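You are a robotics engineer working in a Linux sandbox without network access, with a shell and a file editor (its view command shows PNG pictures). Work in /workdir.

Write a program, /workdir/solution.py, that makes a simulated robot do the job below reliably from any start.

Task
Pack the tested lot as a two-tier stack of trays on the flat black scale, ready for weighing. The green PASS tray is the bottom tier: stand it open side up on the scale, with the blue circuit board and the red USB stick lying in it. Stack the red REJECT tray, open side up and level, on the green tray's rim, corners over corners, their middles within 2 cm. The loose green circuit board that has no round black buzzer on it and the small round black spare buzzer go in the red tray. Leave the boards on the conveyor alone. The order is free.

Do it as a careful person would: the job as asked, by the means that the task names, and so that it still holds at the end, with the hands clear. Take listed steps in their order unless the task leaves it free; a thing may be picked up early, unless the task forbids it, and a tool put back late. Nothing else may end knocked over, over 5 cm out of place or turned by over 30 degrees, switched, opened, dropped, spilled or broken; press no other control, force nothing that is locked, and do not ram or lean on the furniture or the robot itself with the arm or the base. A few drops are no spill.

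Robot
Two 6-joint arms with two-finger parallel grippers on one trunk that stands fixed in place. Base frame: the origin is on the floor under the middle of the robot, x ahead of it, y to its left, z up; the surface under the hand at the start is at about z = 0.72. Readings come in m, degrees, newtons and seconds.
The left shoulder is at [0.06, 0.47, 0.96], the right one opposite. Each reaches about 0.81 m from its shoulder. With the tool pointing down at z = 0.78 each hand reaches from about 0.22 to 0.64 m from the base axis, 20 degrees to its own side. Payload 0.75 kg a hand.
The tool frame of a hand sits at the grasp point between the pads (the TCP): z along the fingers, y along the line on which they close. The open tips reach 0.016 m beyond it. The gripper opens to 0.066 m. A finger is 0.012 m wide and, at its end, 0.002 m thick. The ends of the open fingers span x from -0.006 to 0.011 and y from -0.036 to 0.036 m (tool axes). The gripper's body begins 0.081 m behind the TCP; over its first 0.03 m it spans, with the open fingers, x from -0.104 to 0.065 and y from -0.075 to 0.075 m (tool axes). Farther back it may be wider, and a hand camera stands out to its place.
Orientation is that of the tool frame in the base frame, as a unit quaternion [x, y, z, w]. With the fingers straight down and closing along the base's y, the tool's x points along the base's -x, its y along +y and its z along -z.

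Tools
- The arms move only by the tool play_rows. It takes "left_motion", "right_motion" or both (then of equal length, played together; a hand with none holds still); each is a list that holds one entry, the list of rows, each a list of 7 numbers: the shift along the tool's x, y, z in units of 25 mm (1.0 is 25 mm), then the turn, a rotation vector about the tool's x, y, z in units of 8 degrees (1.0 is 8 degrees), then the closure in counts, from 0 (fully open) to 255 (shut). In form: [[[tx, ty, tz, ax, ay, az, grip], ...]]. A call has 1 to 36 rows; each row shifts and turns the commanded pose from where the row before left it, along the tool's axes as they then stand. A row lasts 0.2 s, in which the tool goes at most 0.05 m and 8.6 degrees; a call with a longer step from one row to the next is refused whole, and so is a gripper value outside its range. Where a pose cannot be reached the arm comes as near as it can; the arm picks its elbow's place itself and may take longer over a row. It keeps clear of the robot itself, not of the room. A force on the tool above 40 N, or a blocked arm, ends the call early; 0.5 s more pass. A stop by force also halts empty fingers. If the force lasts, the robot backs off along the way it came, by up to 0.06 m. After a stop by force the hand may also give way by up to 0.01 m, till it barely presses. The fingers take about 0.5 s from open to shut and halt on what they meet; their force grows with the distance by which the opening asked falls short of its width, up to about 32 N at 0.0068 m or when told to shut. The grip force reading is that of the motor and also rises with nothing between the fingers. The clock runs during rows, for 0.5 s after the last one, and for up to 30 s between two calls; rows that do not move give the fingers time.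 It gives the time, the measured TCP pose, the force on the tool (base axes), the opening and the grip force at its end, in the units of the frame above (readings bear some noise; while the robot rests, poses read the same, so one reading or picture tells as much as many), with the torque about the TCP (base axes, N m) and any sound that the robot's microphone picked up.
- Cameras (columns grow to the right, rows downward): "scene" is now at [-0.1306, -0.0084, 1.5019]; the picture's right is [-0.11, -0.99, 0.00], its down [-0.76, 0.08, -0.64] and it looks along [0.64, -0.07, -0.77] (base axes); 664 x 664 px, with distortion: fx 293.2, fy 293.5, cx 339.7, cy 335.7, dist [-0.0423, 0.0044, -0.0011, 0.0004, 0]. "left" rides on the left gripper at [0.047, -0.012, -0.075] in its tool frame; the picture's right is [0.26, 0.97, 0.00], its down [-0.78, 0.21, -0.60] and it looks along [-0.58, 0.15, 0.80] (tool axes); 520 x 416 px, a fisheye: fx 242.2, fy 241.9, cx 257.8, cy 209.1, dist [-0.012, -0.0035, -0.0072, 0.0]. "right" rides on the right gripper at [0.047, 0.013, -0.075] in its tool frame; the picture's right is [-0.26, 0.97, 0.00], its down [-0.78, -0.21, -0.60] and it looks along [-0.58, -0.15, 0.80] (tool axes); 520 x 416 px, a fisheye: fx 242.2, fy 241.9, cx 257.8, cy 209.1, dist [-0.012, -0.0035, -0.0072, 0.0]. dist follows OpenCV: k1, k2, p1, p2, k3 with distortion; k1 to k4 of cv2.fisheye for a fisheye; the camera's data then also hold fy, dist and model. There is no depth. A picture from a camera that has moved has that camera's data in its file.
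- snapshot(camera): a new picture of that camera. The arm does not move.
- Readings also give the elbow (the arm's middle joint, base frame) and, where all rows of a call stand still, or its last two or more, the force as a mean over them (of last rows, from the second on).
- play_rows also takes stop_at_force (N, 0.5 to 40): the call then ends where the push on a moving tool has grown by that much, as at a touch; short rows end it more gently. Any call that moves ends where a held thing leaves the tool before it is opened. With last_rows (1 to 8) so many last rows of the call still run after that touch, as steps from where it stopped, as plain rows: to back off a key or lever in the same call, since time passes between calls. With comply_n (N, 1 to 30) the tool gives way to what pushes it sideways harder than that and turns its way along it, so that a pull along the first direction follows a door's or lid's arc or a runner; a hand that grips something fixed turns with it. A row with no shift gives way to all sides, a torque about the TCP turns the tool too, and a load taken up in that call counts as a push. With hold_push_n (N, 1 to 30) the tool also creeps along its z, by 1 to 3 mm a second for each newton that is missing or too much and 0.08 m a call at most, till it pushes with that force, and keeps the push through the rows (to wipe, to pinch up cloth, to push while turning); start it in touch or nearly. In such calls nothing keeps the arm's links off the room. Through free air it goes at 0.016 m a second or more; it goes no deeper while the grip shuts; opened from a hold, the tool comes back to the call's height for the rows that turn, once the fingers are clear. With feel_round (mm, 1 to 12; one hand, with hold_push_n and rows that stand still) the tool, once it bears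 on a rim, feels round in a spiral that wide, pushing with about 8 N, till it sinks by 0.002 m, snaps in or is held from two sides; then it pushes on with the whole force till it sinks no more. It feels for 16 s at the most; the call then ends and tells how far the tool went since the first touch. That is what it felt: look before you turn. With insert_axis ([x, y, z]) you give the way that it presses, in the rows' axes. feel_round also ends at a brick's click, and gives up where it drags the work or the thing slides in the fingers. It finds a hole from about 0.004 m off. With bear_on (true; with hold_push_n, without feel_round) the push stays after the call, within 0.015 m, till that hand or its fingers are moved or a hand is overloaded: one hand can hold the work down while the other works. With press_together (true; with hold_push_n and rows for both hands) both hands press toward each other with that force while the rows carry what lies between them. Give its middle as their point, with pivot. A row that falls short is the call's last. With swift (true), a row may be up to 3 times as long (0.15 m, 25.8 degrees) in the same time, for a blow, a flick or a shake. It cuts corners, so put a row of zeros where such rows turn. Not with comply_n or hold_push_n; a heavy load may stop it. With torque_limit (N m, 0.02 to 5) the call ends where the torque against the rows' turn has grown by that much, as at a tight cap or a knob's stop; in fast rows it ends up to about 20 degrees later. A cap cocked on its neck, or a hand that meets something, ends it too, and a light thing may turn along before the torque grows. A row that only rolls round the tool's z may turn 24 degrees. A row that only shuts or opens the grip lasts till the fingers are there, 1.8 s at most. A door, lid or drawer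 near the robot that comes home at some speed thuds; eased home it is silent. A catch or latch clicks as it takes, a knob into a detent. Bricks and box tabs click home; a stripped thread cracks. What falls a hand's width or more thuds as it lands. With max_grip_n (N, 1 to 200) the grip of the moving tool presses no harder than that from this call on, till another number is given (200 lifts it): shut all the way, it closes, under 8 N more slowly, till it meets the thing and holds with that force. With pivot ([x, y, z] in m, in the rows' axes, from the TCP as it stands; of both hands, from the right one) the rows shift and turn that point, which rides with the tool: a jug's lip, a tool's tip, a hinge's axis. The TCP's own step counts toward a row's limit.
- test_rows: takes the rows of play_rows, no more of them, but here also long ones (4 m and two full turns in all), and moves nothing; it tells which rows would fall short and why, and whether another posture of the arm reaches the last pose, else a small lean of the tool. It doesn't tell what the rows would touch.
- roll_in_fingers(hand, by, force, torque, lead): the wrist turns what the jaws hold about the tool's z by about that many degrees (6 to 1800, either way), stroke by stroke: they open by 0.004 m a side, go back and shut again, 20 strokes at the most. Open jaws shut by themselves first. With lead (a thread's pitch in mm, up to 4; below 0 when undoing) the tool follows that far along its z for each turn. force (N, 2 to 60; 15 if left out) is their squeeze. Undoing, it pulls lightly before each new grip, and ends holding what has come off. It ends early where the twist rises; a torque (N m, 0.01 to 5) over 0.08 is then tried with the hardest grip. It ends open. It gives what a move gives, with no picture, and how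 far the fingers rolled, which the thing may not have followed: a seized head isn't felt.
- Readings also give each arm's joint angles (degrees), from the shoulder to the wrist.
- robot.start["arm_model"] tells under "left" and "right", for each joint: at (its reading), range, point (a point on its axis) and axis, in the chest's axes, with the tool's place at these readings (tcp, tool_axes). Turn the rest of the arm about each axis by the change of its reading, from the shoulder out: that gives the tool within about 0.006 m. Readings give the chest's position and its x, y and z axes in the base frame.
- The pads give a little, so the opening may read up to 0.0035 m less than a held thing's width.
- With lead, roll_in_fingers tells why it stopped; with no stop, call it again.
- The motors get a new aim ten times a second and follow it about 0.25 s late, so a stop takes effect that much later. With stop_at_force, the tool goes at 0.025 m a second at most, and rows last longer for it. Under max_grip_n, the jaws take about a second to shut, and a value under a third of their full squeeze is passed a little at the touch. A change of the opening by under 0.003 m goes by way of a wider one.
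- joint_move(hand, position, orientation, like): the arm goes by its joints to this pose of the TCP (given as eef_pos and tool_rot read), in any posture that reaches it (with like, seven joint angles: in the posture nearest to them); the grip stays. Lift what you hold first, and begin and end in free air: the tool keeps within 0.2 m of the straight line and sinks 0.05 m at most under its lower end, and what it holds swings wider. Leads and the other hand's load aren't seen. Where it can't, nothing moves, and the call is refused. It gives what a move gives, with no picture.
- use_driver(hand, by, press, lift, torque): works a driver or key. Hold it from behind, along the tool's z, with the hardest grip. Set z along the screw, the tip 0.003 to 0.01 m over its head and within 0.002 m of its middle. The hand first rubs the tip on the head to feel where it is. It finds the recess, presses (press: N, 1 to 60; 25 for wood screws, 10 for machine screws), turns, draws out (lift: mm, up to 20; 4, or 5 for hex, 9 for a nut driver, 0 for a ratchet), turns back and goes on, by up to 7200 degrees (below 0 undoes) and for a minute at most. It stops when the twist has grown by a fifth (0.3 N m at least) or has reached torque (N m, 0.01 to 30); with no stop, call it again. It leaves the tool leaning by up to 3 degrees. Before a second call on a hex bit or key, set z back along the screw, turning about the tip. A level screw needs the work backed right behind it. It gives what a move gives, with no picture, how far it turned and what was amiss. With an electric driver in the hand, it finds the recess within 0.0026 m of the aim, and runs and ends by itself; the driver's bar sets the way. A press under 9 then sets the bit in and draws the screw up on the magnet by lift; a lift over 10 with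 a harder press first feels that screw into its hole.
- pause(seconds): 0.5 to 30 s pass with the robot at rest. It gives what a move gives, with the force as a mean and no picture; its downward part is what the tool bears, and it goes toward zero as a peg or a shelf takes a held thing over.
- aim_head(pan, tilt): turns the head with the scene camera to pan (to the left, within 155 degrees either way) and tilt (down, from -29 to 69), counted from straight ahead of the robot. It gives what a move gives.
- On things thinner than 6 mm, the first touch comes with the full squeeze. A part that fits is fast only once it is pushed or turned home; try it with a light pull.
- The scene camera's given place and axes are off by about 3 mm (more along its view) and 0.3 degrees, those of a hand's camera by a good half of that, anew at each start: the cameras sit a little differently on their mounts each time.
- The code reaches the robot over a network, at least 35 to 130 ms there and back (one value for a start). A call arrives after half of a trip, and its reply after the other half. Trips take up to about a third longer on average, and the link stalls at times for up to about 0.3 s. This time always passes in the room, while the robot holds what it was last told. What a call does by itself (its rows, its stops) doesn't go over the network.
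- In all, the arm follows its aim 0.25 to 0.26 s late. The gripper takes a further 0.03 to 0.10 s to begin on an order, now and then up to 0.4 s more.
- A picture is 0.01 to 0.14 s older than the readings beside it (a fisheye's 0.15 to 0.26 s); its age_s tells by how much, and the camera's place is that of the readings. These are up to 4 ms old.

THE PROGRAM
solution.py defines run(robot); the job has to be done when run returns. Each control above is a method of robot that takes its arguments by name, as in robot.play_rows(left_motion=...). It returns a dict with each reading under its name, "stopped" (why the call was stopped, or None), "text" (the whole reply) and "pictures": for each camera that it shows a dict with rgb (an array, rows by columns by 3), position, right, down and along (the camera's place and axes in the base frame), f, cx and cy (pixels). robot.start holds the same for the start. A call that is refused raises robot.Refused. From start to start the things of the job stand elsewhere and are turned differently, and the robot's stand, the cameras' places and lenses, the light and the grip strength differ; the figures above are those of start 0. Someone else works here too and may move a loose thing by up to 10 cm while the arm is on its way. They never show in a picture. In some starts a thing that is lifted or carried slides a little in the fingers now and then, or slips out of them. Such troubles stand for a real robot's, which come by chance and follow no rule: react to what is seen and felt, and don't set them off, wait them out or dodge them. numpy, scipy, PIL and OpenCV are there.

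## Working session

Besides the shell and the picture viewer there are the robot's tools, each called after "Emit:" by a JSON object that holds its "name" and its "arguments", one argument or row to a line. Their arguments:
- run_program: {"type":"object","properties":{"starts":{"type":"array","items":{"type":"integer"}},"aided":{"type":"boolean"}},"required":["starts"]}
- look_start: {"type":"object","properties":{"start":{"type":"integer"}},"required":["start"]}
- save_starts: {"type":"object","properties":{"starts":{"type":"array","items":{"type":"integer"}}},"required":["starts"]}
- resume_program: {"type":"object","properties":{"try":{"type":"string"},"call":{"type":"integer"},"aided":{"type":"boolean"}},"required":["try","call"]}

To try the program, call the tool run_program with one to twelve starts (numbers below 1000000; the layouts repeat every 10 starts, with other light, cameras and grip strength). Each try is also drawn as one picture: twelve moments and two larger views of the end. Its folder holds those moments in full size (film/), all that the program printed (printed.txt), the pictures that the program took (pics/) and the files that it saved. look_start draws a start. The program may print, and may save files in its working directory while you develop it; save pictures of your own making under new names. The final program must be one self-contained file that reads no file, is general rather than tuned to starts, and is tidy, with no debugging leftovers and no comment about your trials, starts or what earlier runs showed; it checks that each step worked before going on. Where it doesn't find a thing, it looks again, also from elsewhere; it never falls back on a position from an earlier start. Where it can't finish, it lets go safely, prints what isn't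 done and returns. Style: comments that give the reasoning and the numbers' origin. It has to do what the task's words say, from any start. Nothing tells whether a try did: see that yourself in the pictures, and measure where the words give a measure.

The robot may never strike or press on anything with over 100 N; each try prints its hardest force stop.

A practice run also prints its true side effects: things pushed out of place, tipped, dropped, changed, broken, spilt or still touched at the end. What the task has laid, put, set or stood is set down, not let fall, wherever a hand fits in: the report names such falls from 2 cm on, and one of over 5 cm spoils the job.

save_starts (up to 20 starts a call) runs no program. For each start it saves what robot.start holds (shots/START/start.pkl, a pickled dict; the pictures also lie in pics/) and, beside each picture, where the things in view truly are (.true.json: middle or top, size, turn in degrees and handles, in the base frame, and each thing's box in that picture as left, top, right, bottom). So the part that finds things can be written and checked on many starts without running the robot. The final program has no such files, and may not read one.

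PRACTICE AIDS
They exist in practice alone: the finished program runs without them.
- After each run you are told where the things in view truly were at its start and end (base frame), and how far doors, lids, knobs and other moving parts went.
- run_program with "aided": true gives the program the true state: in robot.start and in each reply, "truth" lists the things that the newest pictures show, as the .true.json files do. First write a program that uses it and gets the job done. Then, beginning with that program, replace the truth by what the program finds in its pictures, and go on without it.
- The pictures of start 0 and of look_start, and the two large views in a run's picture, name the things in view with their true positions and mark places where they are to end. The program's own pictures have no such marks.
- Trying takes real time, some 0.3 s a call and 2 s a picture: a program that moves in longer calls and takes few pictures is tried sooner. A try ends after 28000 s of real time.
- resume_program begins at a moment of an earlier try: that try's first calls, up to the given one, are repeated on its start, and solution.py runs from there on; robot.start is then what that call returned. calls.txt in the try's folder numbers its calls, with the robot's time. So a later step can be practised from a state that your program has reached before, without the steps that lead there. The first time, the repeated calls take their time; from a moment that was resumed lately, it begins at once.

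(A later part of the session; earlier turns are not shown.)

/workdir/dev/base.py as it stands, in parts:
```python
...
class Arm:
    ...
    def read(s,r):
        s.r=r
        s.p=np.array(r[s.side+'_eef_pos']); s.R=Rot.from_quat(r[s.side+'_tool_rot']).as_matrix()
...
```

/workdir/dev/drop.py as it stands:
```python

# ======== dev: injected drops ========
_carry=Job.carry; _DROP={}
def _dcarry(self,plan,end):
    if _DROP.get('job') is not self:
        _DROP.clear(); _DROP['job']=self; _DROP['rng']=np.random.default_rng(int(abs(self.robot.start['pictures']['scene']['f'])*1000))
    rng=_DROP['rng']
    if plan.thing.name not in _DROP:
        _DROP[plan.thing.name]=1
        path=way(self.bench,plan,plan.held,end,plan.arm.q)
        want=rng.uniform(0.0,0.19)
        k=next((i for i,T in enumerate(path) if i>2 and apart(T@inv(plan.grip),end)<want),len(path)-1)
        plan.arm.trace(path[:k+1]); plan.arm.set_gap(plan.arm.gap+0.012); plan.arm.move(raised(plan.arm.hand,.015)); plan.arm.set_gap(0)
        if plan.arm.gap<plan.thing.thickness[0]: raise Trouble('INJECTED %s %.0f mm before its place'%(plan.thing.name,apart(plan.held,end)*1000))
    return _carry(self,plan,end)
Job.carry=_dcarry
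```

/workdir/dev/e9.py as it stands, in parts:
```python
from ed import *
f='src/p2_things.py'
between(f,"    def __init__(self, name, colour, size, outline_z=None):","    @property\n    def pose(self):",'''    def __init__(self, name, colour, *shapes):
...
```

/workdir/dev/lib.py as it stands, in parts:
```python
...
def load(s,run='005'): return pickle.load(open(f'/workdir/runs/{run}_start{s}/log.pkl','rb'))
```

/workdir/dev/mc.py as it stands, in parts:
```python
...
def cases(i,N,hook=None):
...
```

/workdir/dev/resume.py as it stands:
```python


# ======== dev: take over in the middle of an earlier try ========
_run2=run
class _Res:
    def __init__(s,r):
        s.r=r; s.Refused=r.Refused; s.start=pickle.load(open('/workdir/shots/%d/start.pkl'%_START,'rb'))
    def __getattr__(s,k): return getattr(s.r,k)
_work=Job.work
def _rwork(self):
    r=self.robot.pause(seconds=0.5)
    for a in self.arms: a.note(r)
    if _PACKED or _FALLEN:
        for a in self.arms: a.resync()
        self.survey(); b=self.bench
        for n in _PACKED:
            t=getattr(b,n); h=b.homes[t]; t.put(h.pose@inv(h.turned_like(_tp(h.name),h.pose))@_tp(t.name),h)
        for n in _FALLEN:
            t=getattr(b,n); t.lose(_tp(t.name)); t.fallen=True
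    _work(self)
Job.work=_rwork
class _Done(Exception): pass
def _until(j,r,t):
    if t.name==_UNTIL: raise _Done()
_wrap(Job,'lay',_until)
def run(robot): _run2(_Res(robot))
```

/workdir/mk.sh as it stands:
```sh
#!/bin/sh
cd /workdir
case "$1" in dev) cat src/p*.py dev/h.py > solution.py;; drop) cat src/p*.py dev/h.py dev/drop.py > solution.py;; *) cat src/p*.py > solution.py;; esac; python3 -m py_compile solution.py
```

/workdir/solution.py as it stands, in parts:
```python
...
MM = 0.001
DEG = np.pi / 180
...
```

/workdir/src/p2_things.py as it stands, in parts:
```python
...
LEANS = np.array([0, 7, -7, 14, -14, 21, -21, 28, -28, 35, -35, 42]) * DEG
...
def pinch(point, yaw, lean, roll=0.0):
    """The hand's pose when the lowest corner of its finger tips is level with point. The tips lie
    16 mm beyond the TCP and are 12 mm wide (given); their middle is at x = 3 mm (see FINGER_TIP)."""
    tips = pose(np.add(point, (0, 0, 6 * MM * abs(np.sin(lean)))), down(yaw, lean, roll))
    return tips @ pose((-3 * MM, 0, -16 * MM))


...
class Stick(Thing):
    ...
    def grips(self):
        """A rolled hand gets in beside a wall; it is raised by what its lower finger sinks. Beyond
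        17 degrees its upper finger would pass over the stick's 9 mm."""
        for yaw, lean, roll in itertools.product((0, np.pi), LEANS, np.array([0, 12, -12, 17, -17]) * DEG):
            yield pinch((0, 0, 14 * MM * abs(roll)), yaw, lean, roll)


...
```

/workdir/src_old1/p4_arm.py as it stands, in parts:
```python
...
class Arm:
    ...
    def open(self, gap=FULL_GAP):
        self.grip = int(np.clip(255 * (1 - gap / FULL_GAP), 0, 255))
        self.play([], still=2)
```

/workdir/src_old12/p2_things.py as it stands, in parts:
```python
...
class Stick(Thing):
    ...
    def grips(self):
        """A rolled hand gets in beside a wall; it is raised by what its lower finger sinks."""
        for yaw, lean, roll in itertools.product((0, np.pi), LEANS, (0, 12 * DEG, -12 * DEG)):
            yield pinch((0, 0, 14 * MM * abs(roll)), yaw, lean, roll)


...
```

```bash
cd /workdir; python3 - <<'E'
p='src/p2_things.py'
s=open(p).read()
old=s[s.index('        """A rolled hand gets in beside a wall'):s.index('            yield pinch((0, 0, 14 * MM * abs(roll))')]
new='''        """A rolled hand gets in beside a wall; it is raised by what its lower finger sinks."""
        for yaw, lean, roll in itertools.product((0, np.pi), LEANS, (0, 12 * DEG, -12 * DEG)):
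'''
open(p,'w').write(s.replace(old,new))
E
./mk.sh; cp solution.py dev/final_v7a.py
ls runs | tail -12; cat dev/h.py; cat runs/058*/log.txt | head -80
```

```text
055_start74555
055_start74666
055_start74777
055_start74888
055_start74999
056_start74111
056_start74222
058_start74222
059_start74111
060_start74111
061_start74111
062_start74222


# ======== dev harness ========
import pickle, traceback, time
np.set_printoptions(precision=1, suppress=True, linewidth=200)
_N={'scale':'kitchen scale','green tray':'pass tray','red tray':'reject tray','blue board':'circuit board','green board':'circuit board without a buzzer','USB stick':'usb stick','buzzer':'spare buzzer'}
_TR={}; _F=[None,None,None]; _CALL=[0]; _SNAP=[0]; _CASES=[]; _LAST=[None]; _J=[]; _LOADED=set()
def _w(*a):
    print('[%d]'%_CALL[0],*a,file=_F[0]); _F[0].flush()
def _tp(n):
    t=_TR.get(_N[n])
    if t is None: return None
    return flat(t['centre'][0],t['centre'][1],t['foot_top_z'][0],(t['yaw']+(90 if t['size'][1]>t['size'][0] else 0))*DEG)
def _e(T,T0):
    if T is None or T0 is None: return None
    return np.r_[(T[:3,3]-T0[:3,3])*1000,wrap(yaw_of(T)-yaw_of(T0),np.pi)/DEG,tilt_of(T)/DEG]
def _md(d): return np.r_[d[:3]*1000,d[3:]/DEG]
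class _Rob:
    def __init__(s,r): s.r=r; s.start=r.start; s.Refused=r.Refused; s.upd(r.start)
    def upd(s,r):
        for t in r.get('truth',[]) or []:
            if 'size' in t and 'centre' in t and t['name'] in _N.values() and t['centre'][0]<0.72:
                o=_TR.get(t['name']); _TR[t['name']]=t
                if o is not None and _F[0] is not None and np.linalg.norm(np.subtract(o['centre'],t['centre']))>0.0025 and t['name'] not in _LOADED:
                    _w('TRUE MOVE',t['name'],np.subtract(t['centre'],o['centre'])*1000,'tilt',t.get('tilt'))
    def __getattr__(s,k):
        f=getattr(s.r,k)
        def g(**a):
            try: r=f(**a)
            except s.Refused as e: _w('REFUSED',k,e); raise
            _CALL[0]+=1
            if _J and _J[0].load: _LOADED.update(_N[x.name] for x in _J[0].bench.things if _J[0].load.thing in (x,x.holder))
            if k=='snapshot':
                s.upd(r)
                if not _J[0].load and a['camera']=='scene': _LOADED.clear()
                _SNAP[0]+=1; r['pictures'][a['camera']]['n']=_SNAP[0]
            else: _LAST[0]=r
            if r.get('stopped'): _w('STOPPED',r['stopped'])
            if 'heard' in r.get('text','') or 'sound' in r.get('text',''): _w('SOUND',[l for l in r['text'].split('\n') if 'heard' in l or 'sound' in l])
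            return r
        return g
def _wrap(cls,name,after,before=None):
    f=getattr(cls,name)
    def g(self,*a,**k):
        if before: before(self,name,*a)
        r=f(self,*a,**k); after(self,r,*a); return r
    setattr(cls,name,g)
def _case(b,kind,v,t,*a):
    _CASES.append(dict(kind=kind,call=_CALL[0],n=v.lens.get('n'),lens={k:x for k,x in v.lens.items() if k!='rgb'},place=v.place.copy(),
      blockers=[(T,s.corners,s.normals,s.offsets) for T,s in v.blockers],thing=t.name,args=a,
      state=[(x.holder and x.holder.name,x.seat) for x in b.things],astray=[x.astray for x in b.things],truth={x.name:_tp(x.name) for x in b.things},tilt={x.name:_TR.get(_N[x.name],{}).get('tilt') for x in b.things}))
def _rel(a,b):
    A,B=_tp(a),_tp(b)
    if A is None or B is None: return None
    return '%s tilt %s'%(_e(inv(B)@A,np.eye(4))[:4],_TR[_N[a]].get('tilt'))
def _se(t):
    if t.pose is None: return ' None'
    return (_e(t.pose,_tp(t.name))[:4] if _tp(t.name) is not None else t.pose[:3,3]*1000).round().astype(int)
_wrap(Bench,'survey',lambda j,r,v:_w('survey',j.rear[:2,3]*1000,*['%s%s%s'%(t.name,'*' if t.holder else '',_se(t)) for t in j.things if t.holder is None or isinstance(t,Tray)]))
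_wrap(Bench,'see',lambda j,r,arm,t,*a:_w('see',arm.side,t.name,r,'ASTRAY'*t.astray+'OVER'*int(getattr(t,'overturned',0)),'%.2f %.2f'%(_F[2].score,_F[2].share) if _F[2] else None,_F[2] and _F[2].spread[3:5]/DEG,'err',_e(t.pose,_tp(t.name)),*(['shift',arm.shift*1000,Rotation.from_matrix(arm.twist).as_rotvec()/DEG] if isinstance(t,Tray) else [])))
_mp=make_plan
def make_plan(b,arms,t,*a):
    p=_mp(b,arms,t,*a)
    if p is None: return p
    _w('PLAN',t.name,p.arm.side,'lean %.0f'%(np.arcsin(-p.grip[2,0])/DEG),p.grip[:3,3]*1000,'spot',p.spot[:2,3]*1000); return p
_wrap(Job,'pick',lambda j,p,t:_w('picked',t.name,'gap %.1f'%(p.arm.gap*1000)))
_wrap(Job,'lay',lambda j,p,t:_w('LAID',t.name,t.holder and t.holder.name,'seat',_e(t.seat,np.eye(4)) if t.holder else '','true',_rel(t.name,j.bench.homes[t].name)))
_wrap(Job,'stack',lambda j,p:_w('STACKED',_e(j.bench.red.seat,np.eye(4)),'true',_rel('red tray','green tray')))
_wrap(Bench,'stands',lambda b,r,v:_w('stands',r,np.array(getattr(b,'dbg',[0]))*1000),lambda b,k,v:_case(b,k,v,b.red))
_wrap(Job,'seek',lambda j,p,t:_w('SOUGHT',t.name,t.holder and t.holder.name,_e(t.pose,_tp(t.name)),'true tilt',_TR.get(_N[t.name],{}).get('tilt'),'z',_TR.get(_N[t.name],{}).get('foot_top_z')))
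_wrap(Job,'carry',lambda j,r,p,e:_w('  carried',p.thing.name,'over end %.1f'%((p.held-e)[2,3]*1000)))
_wrap(Job,'stoop',lambda j,r,p:p.arm.grip and _w('  CRAMPED',p.thing.name,'%.0f'%(j.leeway(p,LOOK_HEIGHT)*1000)))
_MV=[]
_wrap(Arm,'move',lambda a,r,g,*x:_MV.append((a.hand[2,3]-g[2,3])*1000))
_wrap(Arm,'touch_down',lambda a,h,g,*r:_w('touch',a.side,'over %.1f'%(h*1000),'hand-goal',_md(minus(a.hand,g)),'deficits',np.array(_MV)),lambda *a:_MV.clear())
_wrap(Bench,'spot',lambda j,f,*a:0,_case)
_wrap(Bench,'sight',lambda j,f,*a:_F.__setitem__(2,f))
_fo=fit_outline
def fit_outline(view,thing,guess,sigma):
    f=_fo(view,thing,guess,sigma); _F[1]=f; return f
_wrap(Bench,'refit',lambda j,T,v,t,g,*a:_w('  refit',t.name,'%.2f'%_F[1].share,_F[1].count,None if _F[1].pose is None else _md(minus(_F[1].pose,g)),'err',_e(T,_tp(t.name))),_case)
_wrap(Job,'offset',lambda j,off,*a:_w('   stack off',_md(off),'true',_e(_tp('red tray'),None if _tp('green tray') is None else raised(_tp('green tray'),.035)),_TR.get('reject tray',{}).get('tilt')))
_wrap(Job,'__init__',lambda j,r,*a:_J.__setitem__(slice(None),[j]))
_ti=Trouble.__init__
def _tinit(s,*a): _ti(s,*a); _w('TROUBLE',*a)
Trouble.__init__=_tinit
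_run=run
def run(robot):
    _F[:]=[open('log.txt','w'),None,None]; _TR.clear(); _CALL[0]=_SNAP[0]=0; _CASES.clear(); t0=time.process_time()
    try: _run(_Rob(robot))
    except Exception:
        _w(traceback.format_exc()); '_Done' in traceback.format_exc() or print('CRASH',traceback.format_exc()[-300:])
    _w('END cpu %.0f'%(time.process_time()-t0),'t',_LAST[0]['t'],*['| %s %s'%(t.name,_rel(t.name,h.name)) for t,h in _J[0].bench.homes.items()])
    pickle.dump(dict(cases=_CASES,gains=dict(scene=_J[0].gain,**{a.side:a.gain for a in _J[0].arms})),open('cases.pkl','wb'))
[6] survey [5. 1.] scale[2 2 0 0] green tray*[5 1 0 1] red tray[ 3  0  0 -1] blue board[-5  3  0  0] green board[-1 -4  0  1] USB stick[6 8 0 0] buzzer[  4   1   0 -52]
[6] PLAN USB stick right lean 14 [-1.   3.4 20.3] spot [-44. -12.]
[8] see right green tray True  0.93 1.00 [0.6 0.6] err [ 5.4  1.4 -0.   0.5  0. ] shift [ 7.2 -0.3  0.8] [-0.9  0.3  1.2]
[11] see right USB stick True  0.99 1.00 [2.6 2.8] err [10.7  8.  -3.   0.4  0. ]
[15]   refit USB stick 1.00 60 [-0.1  1.  -0.5  2.3 -0.3  0.2] err [10.6  9.  -3.5  0.5  2.3]
[19] STOPPED stopped in row 3 (right hand): the force on the tool passed its limit at 40 N (the readings are from after the stop); the commanded pose is now the measured one
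[19] TROUBLE a move was stopped in row 3 (right hand): the force on the tool passed its limit at 40 N (the readings are from after the stop); the commanded pose is now the measured one
[23] survey [5. 1.] scale[2 2 0 0] green tray*[5 1 0 0] red tray[ 3 -1  0 -1] blue board[-5  3  0 -1] green board[-1 -4  0  1] USB stick[ 8  8  0 -1] buzzer[  4   1   0 -52]
[23] PLAN USB stick right lean -7 [-4.9  3.2 18.8] spot [-44.  12.]
[26] see right green tray True  0.91 1.00 [0.5 0.6] err [ 5.5  1.4 -0.   0.4  0. ] shift [ 7.  -1.1  0.3] [-1.1 -0.   1. ]
[30] see right USB stick True  0.97 1.00 [2.9 2.9] err [ 8.8  5.9 -0.7  0.6  0. ]
[34]   refit USB stick 0.94 48 [-0.8  0.1  0.2 -1.1  0.4 -0.7] err [ 8.   6.  -0.6 -0.1  1.2]
[43] touch right over 2.0 hand-goal [ 0.4  0.1  2.2 -0.3 -0.3 -0. ] deficits [ 0.  -0.9 -0.3 -2.  -1.4  0.6  3. ]
[44] picked USB stick gap 17.5
[48]   refit USB stick 0.87 27 [ 1.  -0.5  2.7 -0.9  2.3 -0.3] err [12.5  1.7  2.3  0.   2.6]
[48]   refit green tray 1.00 54 [-0.2 -0.2 -1.1  0.1 -0.2  0. ] err [ 5.3  1.2 -1.1  0.5  0.2]
[57] touch right over 2.4 hand-goal [ 0.2  0.5  2.5  0.1 -0.1  0.2] deficits [ 1.3 -1.6 -1.4 -1.4  0.5  2.9]
[62] see right green tray True  0.90 1.00 [0.5 0.6] err [ 5.3  0.2 -0.   0.5  0. ] shift [ 6.1 -2.5  0.5] [-1.1  0.   1.1]
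[62] see right USB stick True  0.96 1.00 [3.  2.9] err [11.8 -0.9 -1.7  0.5  0. ]
[62] LAID USB stick green tray seat [-45.1  12.9   3.  -90.    0. ] true [ 44. -19.   4. -90.] tilt 0
[65] survey [5. 1.] scale[2 2 0 0] green tray*[6 1 0 1] red tray[ 3 -1  0 -1] blue board[-5  3  0 -1] green board[-1 -4  0  1] buzzer[  4   1   0 -52]
[65] PLAN blue board left lean 14 [10.3 24.1 22.7] spot [20.  0.]
[67] see left green tray True  0.92 1.00 [0.4 0.6] err [ 6.   1.2 -0.   0.6  0. ] shift [ 9.6  6.8 -0.4] [ 2.6 -0.7 -1.3]
[67] see left USB stick True  0.97 1.00 [2.9 2.8] err [12.7 -0.3 -1.2  0.8  0. ]
[70] see left blue board True  0.59 0.88 [1.4 1.3] err [12.3  5.5 -1.7  1.9  0. ]
[70] PLAN blue board left lean 14 [10.3 24.1 22.7] spot [19.7  0. ]
[74] see left blue board True  0.55 0.85 [1.2 1. ] err [12.2  5.2 -0.7  2.   0. ]
[76]   refit blue board 0.88 68 [-0.8 -0.6 -1.7  1.7 -1.1  0. ] err [11.4  4.6 -2.4  2.   2. ]
[84] touch left over 2.7 hand-goal [ 0.6 -0.1  2.8  0.1 -0.3 -0.3] deficits [ 2.2 -0.9 -0.3 -3.1  0.4  1.2]
[85] picked blue board gap 4.8
[87]   refit blue board 1.00 35 [ 1.2 -1.4 -0.3  0.2  0.7  0.2] err [8.  2.5 1.8 1.4 1. ]
[87]   refit green tray 1.00 40 [ 3.2  1.8  2.2 -0.1  0.1  1. ] err [9.2 3.  2.2 1.6 0.2]
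[97] touch left over 0.5 hand-goal [ 1.2 -1.5  2.9 -0.1  0.2  0.2] deficits [-2.7  5.   2.7  3.1  2.7  4.2  6.2]
[102] see left green tray True  0.89 1.00 [0.5 0.7] err [ 9.2  3.  -0.   1.6  0. ] shift [12.4  7.2 -1. ] [ 2.5 -0.9 -0.5]
[102] see left blue board True  0.70 1.00 [1.6 2. ] err [7.9 2.7 0.5 1.5 0. ]
[102] see left USB stick True  0.99 1.00 [3.  2.8] err [17.   3.1  3.   1.5  0. ]
[102] LAID blue board green tray seat [17.7 -1.3  3.  -0.1  0. ] true [-18.   2.   4.   0.] tilt 0
[104] survey [5. 1.] scale[2 2 0 0] green tray*[6 1 0 1] red tray[ 4 -1  0 -2] green board[-1 -4  0  1] buzzer[  3   1   0 -52]
[104] PLAN red tray right lean -0 [78.5 -3.  29. ] spot [0. 0.]
[107] see right red tray True  0.92 1.00 [0.6 0.7] err [ 3.5 -1.3  0.  -1.6  0. ] shift [ 4.9 -2.   1.9] [-0.7  0.8 -0.7]
[112]   refit red tray 1.00 79 [-2.1 -0.8  1.1 -0.1  0.1 -0.2] err [ 1.4 -2.1  1.1 -1.9  0.2]
[116] picked red tray gap 2.2
[118] see left green tray True  0.92 1.00 [0.5 0.8] err [ 6.   1.3 -0.   0.5  0. ] shift [ 6.8  5.4 -3.6] [ 1.6 -0.6 -2.2]
[118] see left blue board True  0.69 0.96 [1.5 2.2] err [4.9 0.9 2.6 0.5 0. ]
[118] see left USB stick True  0.98 1.00 [3.  2.8] err [13.   1.1  2.4  0.2  0. ]
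[121]   refit red tray 1.00 65 [-0.9  1.5 -3.3 -1.1  0.1  1.6] err [ 5.7 -0.2  1.2 -0.2  1.3]
[121]    stack off [-1.3  1.6 31.2 -1.3 -0.1  1.3] true [-1.  3. 30.  2.  0.] 1
[123]   refit red tray 1.00 67 [-0.3  0.2  0.1 -0.1  0.1  0.1] err [ 5.4  1.  -0.4  0.1  0.3]
[123]    stack off [-0.6 -0.2 18.6 -0.2  0.1  0.6] true [ 0.  0. 19.  1.  0.] 1
[125]   refit red tray 1.00 68 [-0.4 -0.2  0.4  0.1 -0.1  0.1] err [6.1 0.4 1.1 0.4 0.3]
[125]    stack off [-0.9  0.1 10.1  0.3  0.  -0.1] true [-1.  1.  9.  0.  0.] 1
[133] touch right over -0.3 hand-goal [ 0.6 -0.3  0.1 -0.1 -0.1 -0. ] deficits [0.8 0.3 0.5 0.3 0.7 1.8 3.7]
[134]   refit red tray 1.00 67 [-0.2 -0.   0.1 -0.2  0.   0. ] err [5.5 0.9 0.1 0.5 0.3]
[134]    stack off [ 0.5 -0.4  0.1 -0.3 -0.1  0. ] true [1. 0. 0. 0. 0.] 0
[140]   refit red tray 1.00 107 [ 0.6 -0.3 -0.9 -0.1 -0.2  0.1] err [ 5.6  1.  -0.9  0.6  0.2]
[140]    stack off [ 0.6 -0.3 -0.9 -0.1 -0.2  0.1] true [1. 0. 0. 0. 0.] 0
[140] STACKED [-0.3 -0.6 35.   0.1  0. ] true [ 0.  1. 35.  0.] tilt 0
[142]   refit red tray 1.00 108 [-1.4  0.5 -0.  -0.   0.   0.4] err [ 4.2  1.5 -0.   1.   0. ]
[142] stands True [0]
[142] survey [5. 1.] scale[2 2 0 0] green tray*[5 2 0 1] red tray*[4 2 0 1] green board[-1 -4  0  1] buzzer[  4   1   0 -52]
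[142] PLAN buzzer right lean 7 [-0.  -1.4 17. ] spot [41. 12.]
[144] see right red tray True  0.96 1.00 [0.5 0.6] err [ 4.2  1.5 -0.   1.   0. ] shift [ 5.9 -0.   0.8] [-0.8  0.3  1.6]
[147] see right buzzer True  0.40 1.00 [2.2 2.7] err [  5.9   1.   -1.8 -52.    0. ]
[149]   refit buzzer 1.00 24 [ 0.7 -0.1  0.1 -0.1 -0.1 -0. ] err [  6.6   0.8  -1.7 -52.    0.2]
[156] touch right over 2.9 hand-goal [ 1.3  1.9  3.2  0.3 -0.1  0.2] deficits [-3.4 -0.7 -2.7 -0.1  2.3]
[157]   refit buzzer 1.00 24 [-1.6 -1.8 -1.8  0.2 -0.3 -0. ] err [  5.9   0.7  -0.6 -51.8   0.4]
[167] touch right over -0.1 hand-goal [ 1.1  1.6  0.   0.4 -0.2 -0.3] deficits [-1.7  0.7  0.   1.1 -0.1  0.5  2.5  5.1]
[168]   refit buzzer 1.00 24 [ 1.1 -1.1 -2.   0.  -0.2 -0. ] err [  6.2   0.7  -0.7 -52.1   0.2]
[169] picked buzzer gap 12.2
[171]   refit buzzer 1.00 9 [ 1.1 -1.  -2.  -0.  -0.   0. ] err [  4.4   1.1  -0.7 -52.2   0.3]
[171]   refit red tray 1.00 48 [-0.9  1.  -0.2  0.2  0.1 -0. ] err [ 3.3  2.5 -0.2  0.9  0.2]
[182] touch right over -0.4 hand-goal [ 2.5  0.5  0.9  0.1  0.  -0.5] deficits [ 0.1 -0.7 -1.5 -0.8 -0.6 -0.   2.4  5.1]
[187] see right red tray True  0.97 1.00 [0.5 0.6] err [ 2.3  1.5 -0.   0.9  0. ] shift [3.9 0.  1. ] [-0.9  0.3  1.5]
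[187] see right buzzer True  0.85 1.00 [2.6 2.4] err [  3.3  -0.3  -4.3 -51.1   0. ]
[187] LAID buzzer red tray seat [ 41.1  13.3   3.  -60.    0. ] true [-39. -13.   4.  -8.] tilt 0
[189]   refit red tray 0.94 102 [-0.   0.2  0.   0.   0.   0.3] err [ 2.3  1.7 -0.   1.2  0. ]
[189] stands True [0]
[189] survey [5. 1.] scale[2 2 0 0] green tray*[4 1 0 1] red tray*[2 2 0 1] green board[-1 -4  0  1]
[189] PLAN green board left lean 14 [-10.3 -24.1  22.7] spot [-21.2   0. ]
[191] see left red tray True  0.94 1.00 [0.5 0.6] err [ 2.3  1.7 -0.   1.2  0. ] shift [ 6.3  6.  -0.2] [ 2.4 -0.8 -1. ]
```

```bash
cd /workdir; ls runs/058*/ runs/058*/pics | head -60; sed -n 44,72p runs/058*/calls.txt | cut -c1-260; cat dev/w4.py; cat mkres.sh
```

```text
runs/058_start74222/:
calls.txt
cases.pkl
film
film.png
log.txt
pics
printed.txt
solution.py

runs/058_start74222/pics:
066_scene.json
066_scene.png
069_right.json
069_right.png
073_right.json
073_right.png
078_right.json
078_right.png
088_scene.json
088_scene.png
092_right.json
092_right.png
097_right.json
097_right.png
102_right.json
102_right.png
119_right.json
119_right.png
134_right.json
134_right.png
138_scene.json
138_scene.png
140_left.json
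140_left.png
144_left.json
144_left.png
148_left.json
148_left.png
150_left.json
150_left.png
162_left.json
162_left.png
179_left.json
179_left.png
181_scene.json
181_scene.png
184_right.json
184_right.png
190_right.json
190_right.png
196_left.json
196_left.png
200_left.json
200_left.png
202_left.json
202_left.png
204_left.json
204_left.png
213_left.json
44 76.5 s play_rows
45 76.6 s snapshot
46 78.8 s play_rows
47 80.3 s pause
48 81.4 s aim_head
49 82.2 s joint_move
50 83.0 s joint_move
51 88.2 s play_rows
52 88.3 s snapshot
53 94.9 s play_rows
54 94.9 s snapshot
55 100.2 s play_rows
56 101.4 s play_rows
57 101.5 s snapshot
58 102.9 s play_rows
59 104.1 s play_rows
60 106.7 s play_rows
61 106.7 s snapshot
62 107.7 s play_rows
63 109.5 s play_rows
64 110.6 s play_rows
65 111.8 s play_rows
66 113.2 s joint_move
67 115.9 s play_rows
68 120.9 s play_rows
69 121.0 s snapshot
70 132.1 s play_rows
71 132.9 s play_rows
72 132.9 s snapshot
# offline: plans, carry heights and cramped flags for the ten layouts
from lib import *
import time
NAMES={'kitchen scale':'scale','pass tray':'green','reject tray':'red','circuit board':'blue','circuit board without a buzzer':'board','usb stick':'stick','spare buzzer':'buzzer'}
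OFF={0:(0,0),1:(0,0),2:(-.05,-.05),3:(-.05,-.05),4:(0,0),5:(-.05,0),6:(0,0),7:(-.05,-.05),8:(-.05,-.05),9:(0,0)}
BZ={0:(.612,-.239),1:(.465,-.251),2:(.565,-.17),3:(.562,-.117),4:(.55,-.109),5:(.45,-.24),6:(.526,-.144),7:(.462,-.26),8:(.537,-.135),9:(.401,-.111)}
class R: pass
def make(i):
    r=R(); r.start=pickle.load(open(f'/workdir/shots/{i}/start.pkl','rb')); j=Job(r); tr={**truths(i+10),**truths(i)}
    for n,a in NAMES.items():
        if a=='buzzer': j.bench.buzzer.put(flat(*BZ[i],TABLE))
        elif a=='scale' and n not in tr: j.bench.scale.put(flat(.41,.041,TABLE))
        else: getattr(j.bench,a).put(levelled(true_pose(tr[n]),TABLE))
    j.bench.rear=pose((.05+OFF[i][0],.05+OFF[i][1],0))
    return j
if __name__=='__main__':
  for i in range(10):
    j=make(i); b=j.bench; out=''; t0=time.time()
    while b.todo():
        t=next(t for t in b.todo() if b.ready(t)); p=make_plan(b,j.arms,t); path=way(b,p,t.pose,p.target,None)
        out+='| %s%s l%.0f end%.0f%s '%(t.name[0]+t.name.split()[-1][:2],p.arm.side[0],np.arcsin(-p.grip[2,0])/DEG,((path[-1]@inv(p.grip))-p.target)[2,3]*1000,' CR%.0f'%(j.leeway(p,.09)*1000) if j.cramped(p) else '')
        t.put(p.target,b.homes[t])
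    print(i,out,'%.0fs'%(time.time()-t0))
#!/bin/sh
# ./mkres.sh START "packed..." "fallen..."
cd /workdir; (cat src/p*.py dev/h.py dev/resume.py; echo "_START=$1; _PACKED='$2'.split(); _FALLEN='$3'.split(); _UNTIL='$4'") > solution.py; python3 -m py_compile solution.py
```

```bash
cd /workdir; head -40 runs/062*/log.txt | cut -c1-220; cat runs/062*/printed.txt | head -20
```

```text
[6] survey [5. 1.] scale[361 -80 720] green tray*[4 1 0 1] red tray[3 0 0 0] blue board[-5  3  0  0] green board[-1 -4  0  1] USB stick[ 8  8  0 10] buzzer[  3   1   0 -52]
[6] PLAN USB stick right lean -0 [ 3.   4.7 19.5] spot [-44. -12.]
[8] see right green tray True  0.92 1.00 [0.6 0.6] err [4.4 1.4 0.  0.7 0. ] shift [ 6.4 -0.4  0.7] [-0.7  0.4  1.3]
[11] see right USB stick True  0.95 1.00 [2.8 2.8] err [ 9.   8.2 -2.   0.5  0. ]
[14]   CRAMPED USB stick 7
[15]   refit USB stick 0.89 47 [ 1.2 -0.2 -3.7  0.2  0.2  0.3] err [10.2  8.  -5.8  0.8  0.3]
[20] STOPPED stopped in row 3 (right hand): the force on the tool passed its limit at 40 N (the readings are from after the stop); the commanded pose is now the measured one
[20] TROUBLE a move was stopped in row 3 (right hand): the force on the tool passed its limit at 40 N (the readings are from after the stop); the commanded pose is now the measured one
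[24] survey [5. 1.] scale[1 2 0 0] green tray*[5 1 0 0] red tray[ 3 -1  0 -1] blue board[-5  3  0 -1] green board[-1 -5  0  1] USB stick[7 8 0 6] buzzer[  4   1   0 -52]
[24] PLAN USB stick right lean -7 [-4.9  4.5 19.7] spot [-44.  12.]
[27] see right green tray True  0.94 1.00 [0.5 0.6] err [4.7 1.4 0.  0.5 0. ] shift [ 6.3 -1.2  0.5] [-1.1  0.   1. ]
[31] see right USB stick True  0.97 1.00 [2.9 2.9] err [ 8.8  6.  -1.6  0.3  0. ]
[34]   CRAMPED USB stick 8
[35]   refit USB stick 0.85 51 [-0.4  0.2 -2.3 -0.1 -0.2 -0. ] err [ 8.4  6.3 -3.9  0.3  0.2]
[42] touch right over 6.9 hand-goal [ 0.3 -0.4  7.5 -0.   0.3 -0.4] deficits [-0.4 -3.2 -1.6  0.9  3.3]
[43] TROUBLE the fingers missed the USB stick
[48] survey [5. 1.] scale[1 2 0 0] green tray*[5 1 0 0] red tray[ 3 -1  0 -1] blue board[-5  3  0  0] green board[-1 -4  0  1] USB stick[ 5  9  0 -1] buzzer[  4   1   0 -52]
[48] PLAN blue board left lean 14 [10.3 24.1 22.7] spot [23.  0.]
[50] see left green tray True  0.91 1.00 [0.4 0.6] err [4.7 1.5 0.  0.5 0. ] shift [8.9 7.3 0.2] [ 2.4 -0.8 -1.6]
[53] see left blue board True  0.60 0.90 [1.4 1.2] err [11.6  5.8 -1.1  1.6  0. ]
[53] PLAN blue board left lean 14 [10.3 24.1 22.7] spot [23.  0.]
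[57] see left blue board True  0.55 0.84 [1.1 1. ] err [11.8  5.6 -0.1  1.8  0. ]
[59]   refit blue board 0.90 69 [-0.8 -0.7 -1.5  1.6 -1.2  0.1] err [11.   5.  -1.6  1.9  2. ]
[70] touch left over 2.3 hand-goal [ 5.  -2.8  2.2 -0.6 -0.6  0.1] deficits [-0.2  2.9  1.3  1.5  1.9  2.6  3.6  6. ]
[71] picked blue board gap 5.0
[72]   carried blue board over end 55.6
[73]   refit blue board 1.00 34 [ 5.1 -2.7 -0.1  0.3  0.9  0.4] err [7.3 3.2 2.6 1.6 1.1]
[73]   refit green tray 1.00 38 [ 3.   1.4  3.  -0.3  0.2  1. ] err [7.7 2.9 3.  1.5 0.4]
[82] touch left over 2.8 hand-goal [ 0.5 -2.3  4.  -0.7 -0.  -0.1] deficits [ 0.6  0.8  0.2 -0.8  1.4  3.3]
[87] see left green tray True  0.94 1.00 [0.5 0.6] err [7.7 2.9 0.  1.5 0. ] shift [12.1  6.9 -0.3] [ 2.5 -0.8 -0.7]
[87] see left blue board True  0.70 1.00 [1.6 2. ] err [8.  2.6 0.6 1.  0. ]
[87] LAID blue board green tray seat [19.7  0.3  3.  -0.5  0. ] true [-20.  -1.   4.  -0.] tilt 0
[89] survey [5. 1.] scale[1 2 0 0] green tray*[5 1 0 0] red tray[ 3 -1  0 -1] green board[-1 -4  0  1] USB stick[5 9 0 3] buzzer[  4   1   0 -52]
[89] TROUBLE no arm can take the USB stick to the green tray
[90] survey [5. 1.] scale[1 2 0 0] green tray*[5 2 0 1] red tray[ 4 -1  0 -2] green board[-1 -4  0  1] USB stick[ 5  9  0 -2] buzzer[  4   1   0 -52]
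[90] TROUBLE no arm can take the USB stick to the green tray
[91] survey [5. 1.] scale[1 2 0 0] green tray*[5 2 0 1] red tray[ 3 -1  0 -1] green board[-1 -4  0  1] USB stick[ 5  9  0 -2] buzzer[  4   1   0 -52]
[94] SOUGHT USB stick None [ 8.7  8.   0.  -0.3  0. ] true tilt 0 z [0.72, 0.729]
[94] TROUBLE no arm can take the USB stick to the green tray
[95] survey [5. 1.] scale[1 2 0 0] green tray*[5 2 0 1] red tray[ 3 -1  0 -2] green board[-1 -4  0  1] USB stick[9 8 0 0] buzzer[  4   1   0 -52]
Trying again, as a move was stopped in row 3 (right hand): the force on the tool passed its limit at 40 N (the readings are from after the stop); the commanded pose is now the measured one.
Trying again, as the fingers missed the USB stick.
Trying again, as no arm can take the USB stick to the green tray.
Trying again, as no arm can take the USB stick to the green tray.
Trying again, as no arm can take the USB stick to the green tray.
Trying again, as no arm can take the USB stick to the green tray.
Not done: setting the buzzer down in the red tray.
Not done: setting the USB stick down in the green tray.
Not done: setting the red tray down on the green tray.
Not done: setting the green board down in the red tray.
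```

```bash
cd /workdir; ls runs/058*/film runs/062*/film; python3 - <<'E'
import pickle,numpy as np,json
np.set_printoptions(precision=4,suppress=True)
c=pickle.load(open('/workdir/runs/058_start74222/cases.pkl','rb'))
for k in c['cases'][:30]:
    if k['thing']=='USB stick': print(k['kind'],k['call'],k['truth']['USB stick'][:3,3], np.degrees(np.arctan2(k['truth']['USB stick'][1,0],k['truth']['USB stick'][0,0])))
E
python3 - <<'E'
from PIL import Image
a=[Image.open('/workdir/runs/058_start74222/pics/'+n).convert('RGB') for n in ('073_right.png','078_right.png','097_right.png','102_right.png')]
W=Image.new('RGB',(1040,832))
for i,x in enumerate(a): W.paste(x,((i%2)*520,(i//2)*416))
W.save('/workdir/v/a.png')
E
```

```text
runs/058_start74222/film:
00_0s.png
01_27s.png
02_50s.png
03_88s.png
04_107s.png
05_132s.png
06_173s.png
07_211s.png
08_267s.png
09_350s.png
10_417s.png
11_488s.png

runs/062_start74222/film:
00_77s.png
01_88s.png
02_100s.png
03_121s.png
04_141s.png
05_157s.png
06_184s.png
07_205s.png
08_245s.png
09_250s.png
10_265s.png
11_280s.png
spot 6 [ 0.619 -0.246  0.72 ] -100.0
spot 11 [ 0.619 -0.246  0.72 ] -100.0
refit 15 [ 0.619 -0.246  0.72 ] -100.0
spot 23 [ 0.618 -0.246  0.72 ] -99.0
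spot 30 [ 0.618 -0.246  0.72 ] -99.0
refit 34 [ 0.618 -0.246  0.72 ] -99.0
refit 48 [ 0.355 -0.128  0.809] -180.0
spot 62 [ 0.354 -0.125  0.742] -180.0
```

View /workdir/v/a.png

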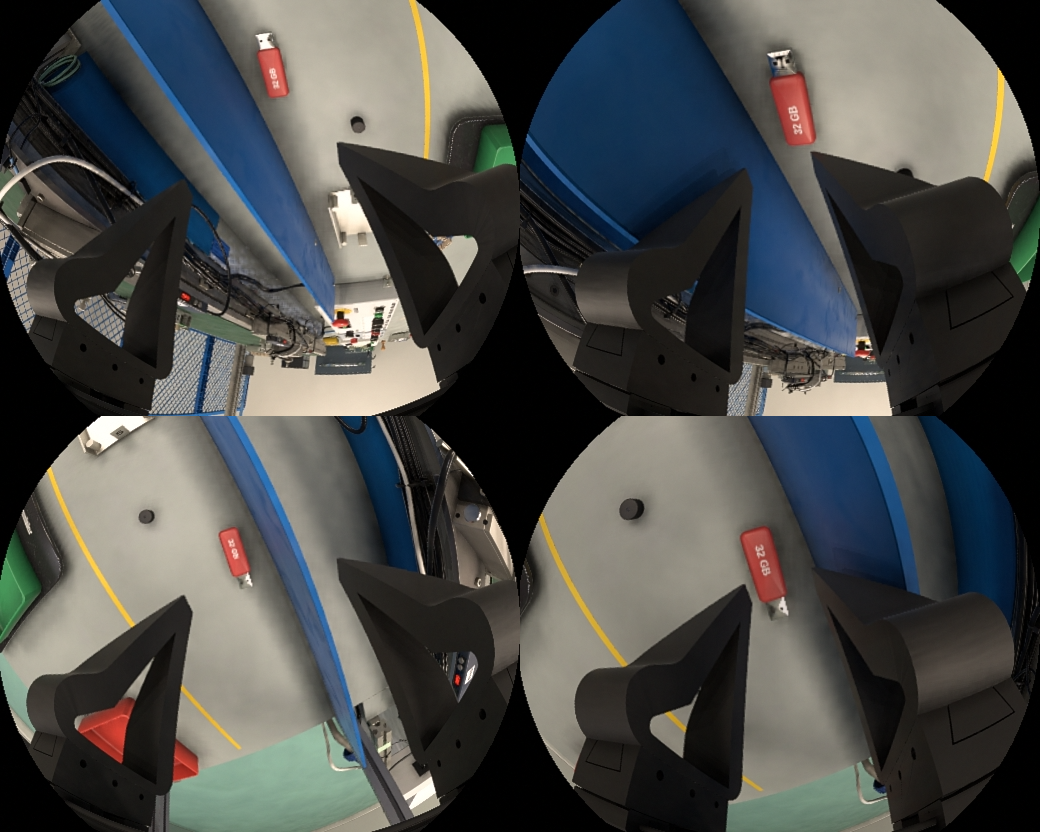

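```bash
cd /workdir; cat > solution.py <<'E'
import numpy as np
from scipy.spatial.transform import Rotation
def run(robot):
    r=robot.start
    def show(r):
        print(np.round(np.array(r['right_eef_pos'])*1000,1),'F',r['right_force'],'T',r['right_wrist_torque'],'q',r['right_joint angles'],r['right_finger_gap'],r.get('stopped'))
    show(r)
    R=Rotation.from_quat(r['right_tool_rot']).as_matrix()
    print(R.round(2))
    robot.snapshot(camera='right'); robot.snapshot(camera='scene')
    d=R.T@np.array([0,0,-0.001])/0.025
    g=int(255*(1-r['right_finger_gap']/0.066))
    for i in range(10):
        r=robot.play_rows(right_motion=[[[*d,0,0,0,g],[0]*6+[g],[0]*6+[g]]]); show(r)
        if r['stopped']: break
    robot.snapshot(camera='right'); robot.snapshot(camera='scene')
E
```

```text
(no output)
```

Emit:
{"name": "resume_program", "arguments": {
  "try": "058_start74222",
  "call": 63,
  "aided": true
}}

```text
start 74222: the program ran to its end; ended at 121 s after 14 calls; force stops 0; side effects: none; picture: runs/063_start74222/film.png
truly, at the start (base frame, m): pass tray middle [0.294, 0.134, 0.737], turned -89.0 degrees; kitchen scale pan top [0.378, -0.082, 0.738], turned -90.0 degrees; circuit board middle [0.457, 0.101, 0.727], turned 148.0 degrees; pass tray top [0.294, 0.134, 0.723], turned -89.0 degrees; usb stick middle [0.575, -0.283, 0.724], turned -105.0 degrees; reject tray middle [0.365, -0.406, 0.737], turned -90.0 degrees; circuit board without a buzzer middle [0.407, 0.346, 0.726], turned -90.0 degrees; reject tray top [0.365, -0.406, 0.723], turned -90.0 degrees; spare buzzer middle [0.565, -0.17, 0.725], turned -38.0 degrees; kitchen scale tare button middle [0.274, -0.137, 0.739], slid to -0.0 (shut 0.0, open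 0.002); kitchen scale middle [0.36, -0.082, 0.729], turned -90.0 degrees; right switch lead middle [0.724, -0.283, 0.853]; right cylinder cable middle [0.732, -0.241, 0.851]; number five board carrier middle [0.58, -0.032, 0.733], turned 0.0 degrees; black stop button middle [0.55, 0.28, 0.779], slid to -0.0 (shut 0.0, open 0.005); right fibre loop middle [0.74, -0.34, 0.829]
truly, at the end (base frame, m): pass tray middle [0.373, -0.082, 0.755], turned -90.0 degrees; kitchen scale pan top [0.378, -0.082, 0.738], turned -90.0 degrees; circuit board middle [0.457, 0.101, 0.727], turned 148.0 degrees; pass tray top [0.373, -0.082, 0.741], turned -90.0 degrees; usb stick middle [0.619, -0.246, 0.724], turned -100.0 degrees; reject tray middle [0.365, -0.406, 0.737], turned -90.0 degrees; circuit board without a buzzer middle [0.407, 0.346, 0.726], turned -90.0 degrees; reject tray top [0.365, -0.406, 0.723], turned -90.0 degrees; right cylinder cable middle [0.732, -0.241, 0.851]; right switch lead middle [0.724, -0.283, 0.853]; right amplifier lead middle [0.736, -0.107, 0.814]; number five board carrier middle [0.58, -0.032, 0.733], turned 0.0 degrees; kitchen scale middle [0.36, -0.082, 0.729], turned -90.0 degrees; number one board carrier middle [0.903, -0.185, 0.863], turned -90.0 degrees; circuit board middle [0.903, -0.185, 0.878], turned -90.0 degrees; station selector middle [0.55, 0.405, 0.784], turned to 60.0 degrees (shut 0.0, open 120.0)
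truly, parts that move: kitchen scale tare button slides from 0 (shut) to 2 (open) mm: -0 at the start, -0 to -0 on the way, -0 at the end; black stop button slides from 0 (shut) to 5 (open) mm: -0 at the start, -0 to -0 on the way, -0 at the end; station selector turns from 0 (shut) to 120 (open) degrees: 60 at the start, 60 to 60 on the way, 60 at the end; speed dial turns from 0 (shut) to 120 (open) degrees: 60 at the start, 60 to 60 on the way, 60 at the end; green start button slides from 0 (shut) to 5 (open) mm: -0 at the start, -0 to -0 on the way, -0 at the end; direction switch turns from 0 (shut) to 90 (open) degrees: 90 at the start, 90 to 90 on the way, 90 at the end; main switch turns from 0 (shut) to 90 (open) degrees: 90 at the start, 90 to 90 on the way, 90 at the end
[ 617.  -237.6  744.4] F [-4.3, -1.2, 5.2] T [-0.03, 0.32, 0.02] q [20.5, 55.6, 0.0, 63.7, 9.4, 43.4, -65.9] 0.0281 None
[[-0.13 -0.96  0.24]
 [-0.96  0.19  0.21]
 [-0.25 -0.2  -0.95]]
[ 617.2 -237.7  744. ] F [-2.5, -1.0, 5.2] T [-0.05, 0.33, 0.08] q [20.5, 55.6, 0.0, 63.7, 9.4, 43.3, -65.9] 0.0278 None
[ 617.3 -237.8  743.1] F [-3.2, -1.2, 4.9] T [-0.04, 0.32, 0.06] q [20.5, 55.7, 0.0, 63.8, 9.4, 43.2, -65.9] 0.0279 None
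[ 617.3 -237.9  742.6] F [-4.7, -1.1, 6.3] T [-0.2, 0.13, -0.04] q [20.5, 55.8, 0.0, 63.8, 9.4, 43.1, -65.9] 0.0279 None
[ 617.7 -237.9  742.6] F [-1.9, -1.2, 8.3] T [-0.16, -0.04, -0.06] q [20.5, 55.8, 0.0, 63.8, 9.4, 42.9, -65.9] 0.0275 None
[ 617.8 -237.9  742.6] F [-4.3, -1.4, 7.4] T [-0.21, -0.17, -0.14] q [20.5, 55.8, 0.0, 63.8, 9.4, 42.9, -65.9] 0.0275 None
[ 617.9 -237.9  742.5] F [-7.0, -2.5, 10.4] T [-0.26, -0.28, -0.18] q [20.5, 55.8, 0.0, 63.8, 9.4, 42.8, -65.9] 0.0275 None
[ 617.9 -237.8  742.5] F [-15.1, -5.7, 11.5] T [-0.18, -0.57, -0.24] q [20.5, 55.8, 0.0, 63.8, 9.4, 42.8, -65.8] 0.0274 None
[ 618.  -237.8  742.5] F [-10.8, -3.8, 9.9] T [-0.22, -0.64, -0.21] q [20.5, 55.8, 0.0, 63.8, 9.4, 42.8, -65.8] 0.0274 None
[ 618.1 -237.7  742.5] F [-19.4, -5.8, 13.4] T [-0.2, -0.71, -0.28] q [20.5, 55.8, 0.0, 63.7, 9.4, 42.8, -65.8] 0.0273 None
[ 618.2 -237.7  742.4] F [-18.7, -6.9, 13.5] T [-0.13, -0.94, -0.38] q [20.5, 55.8, 0.0, 63.7, 9.4, 42.8, -65.7] 0.0272 None
```

```bash
cd /workdir; ./mk.sh dev
```

```text
(no output)
```

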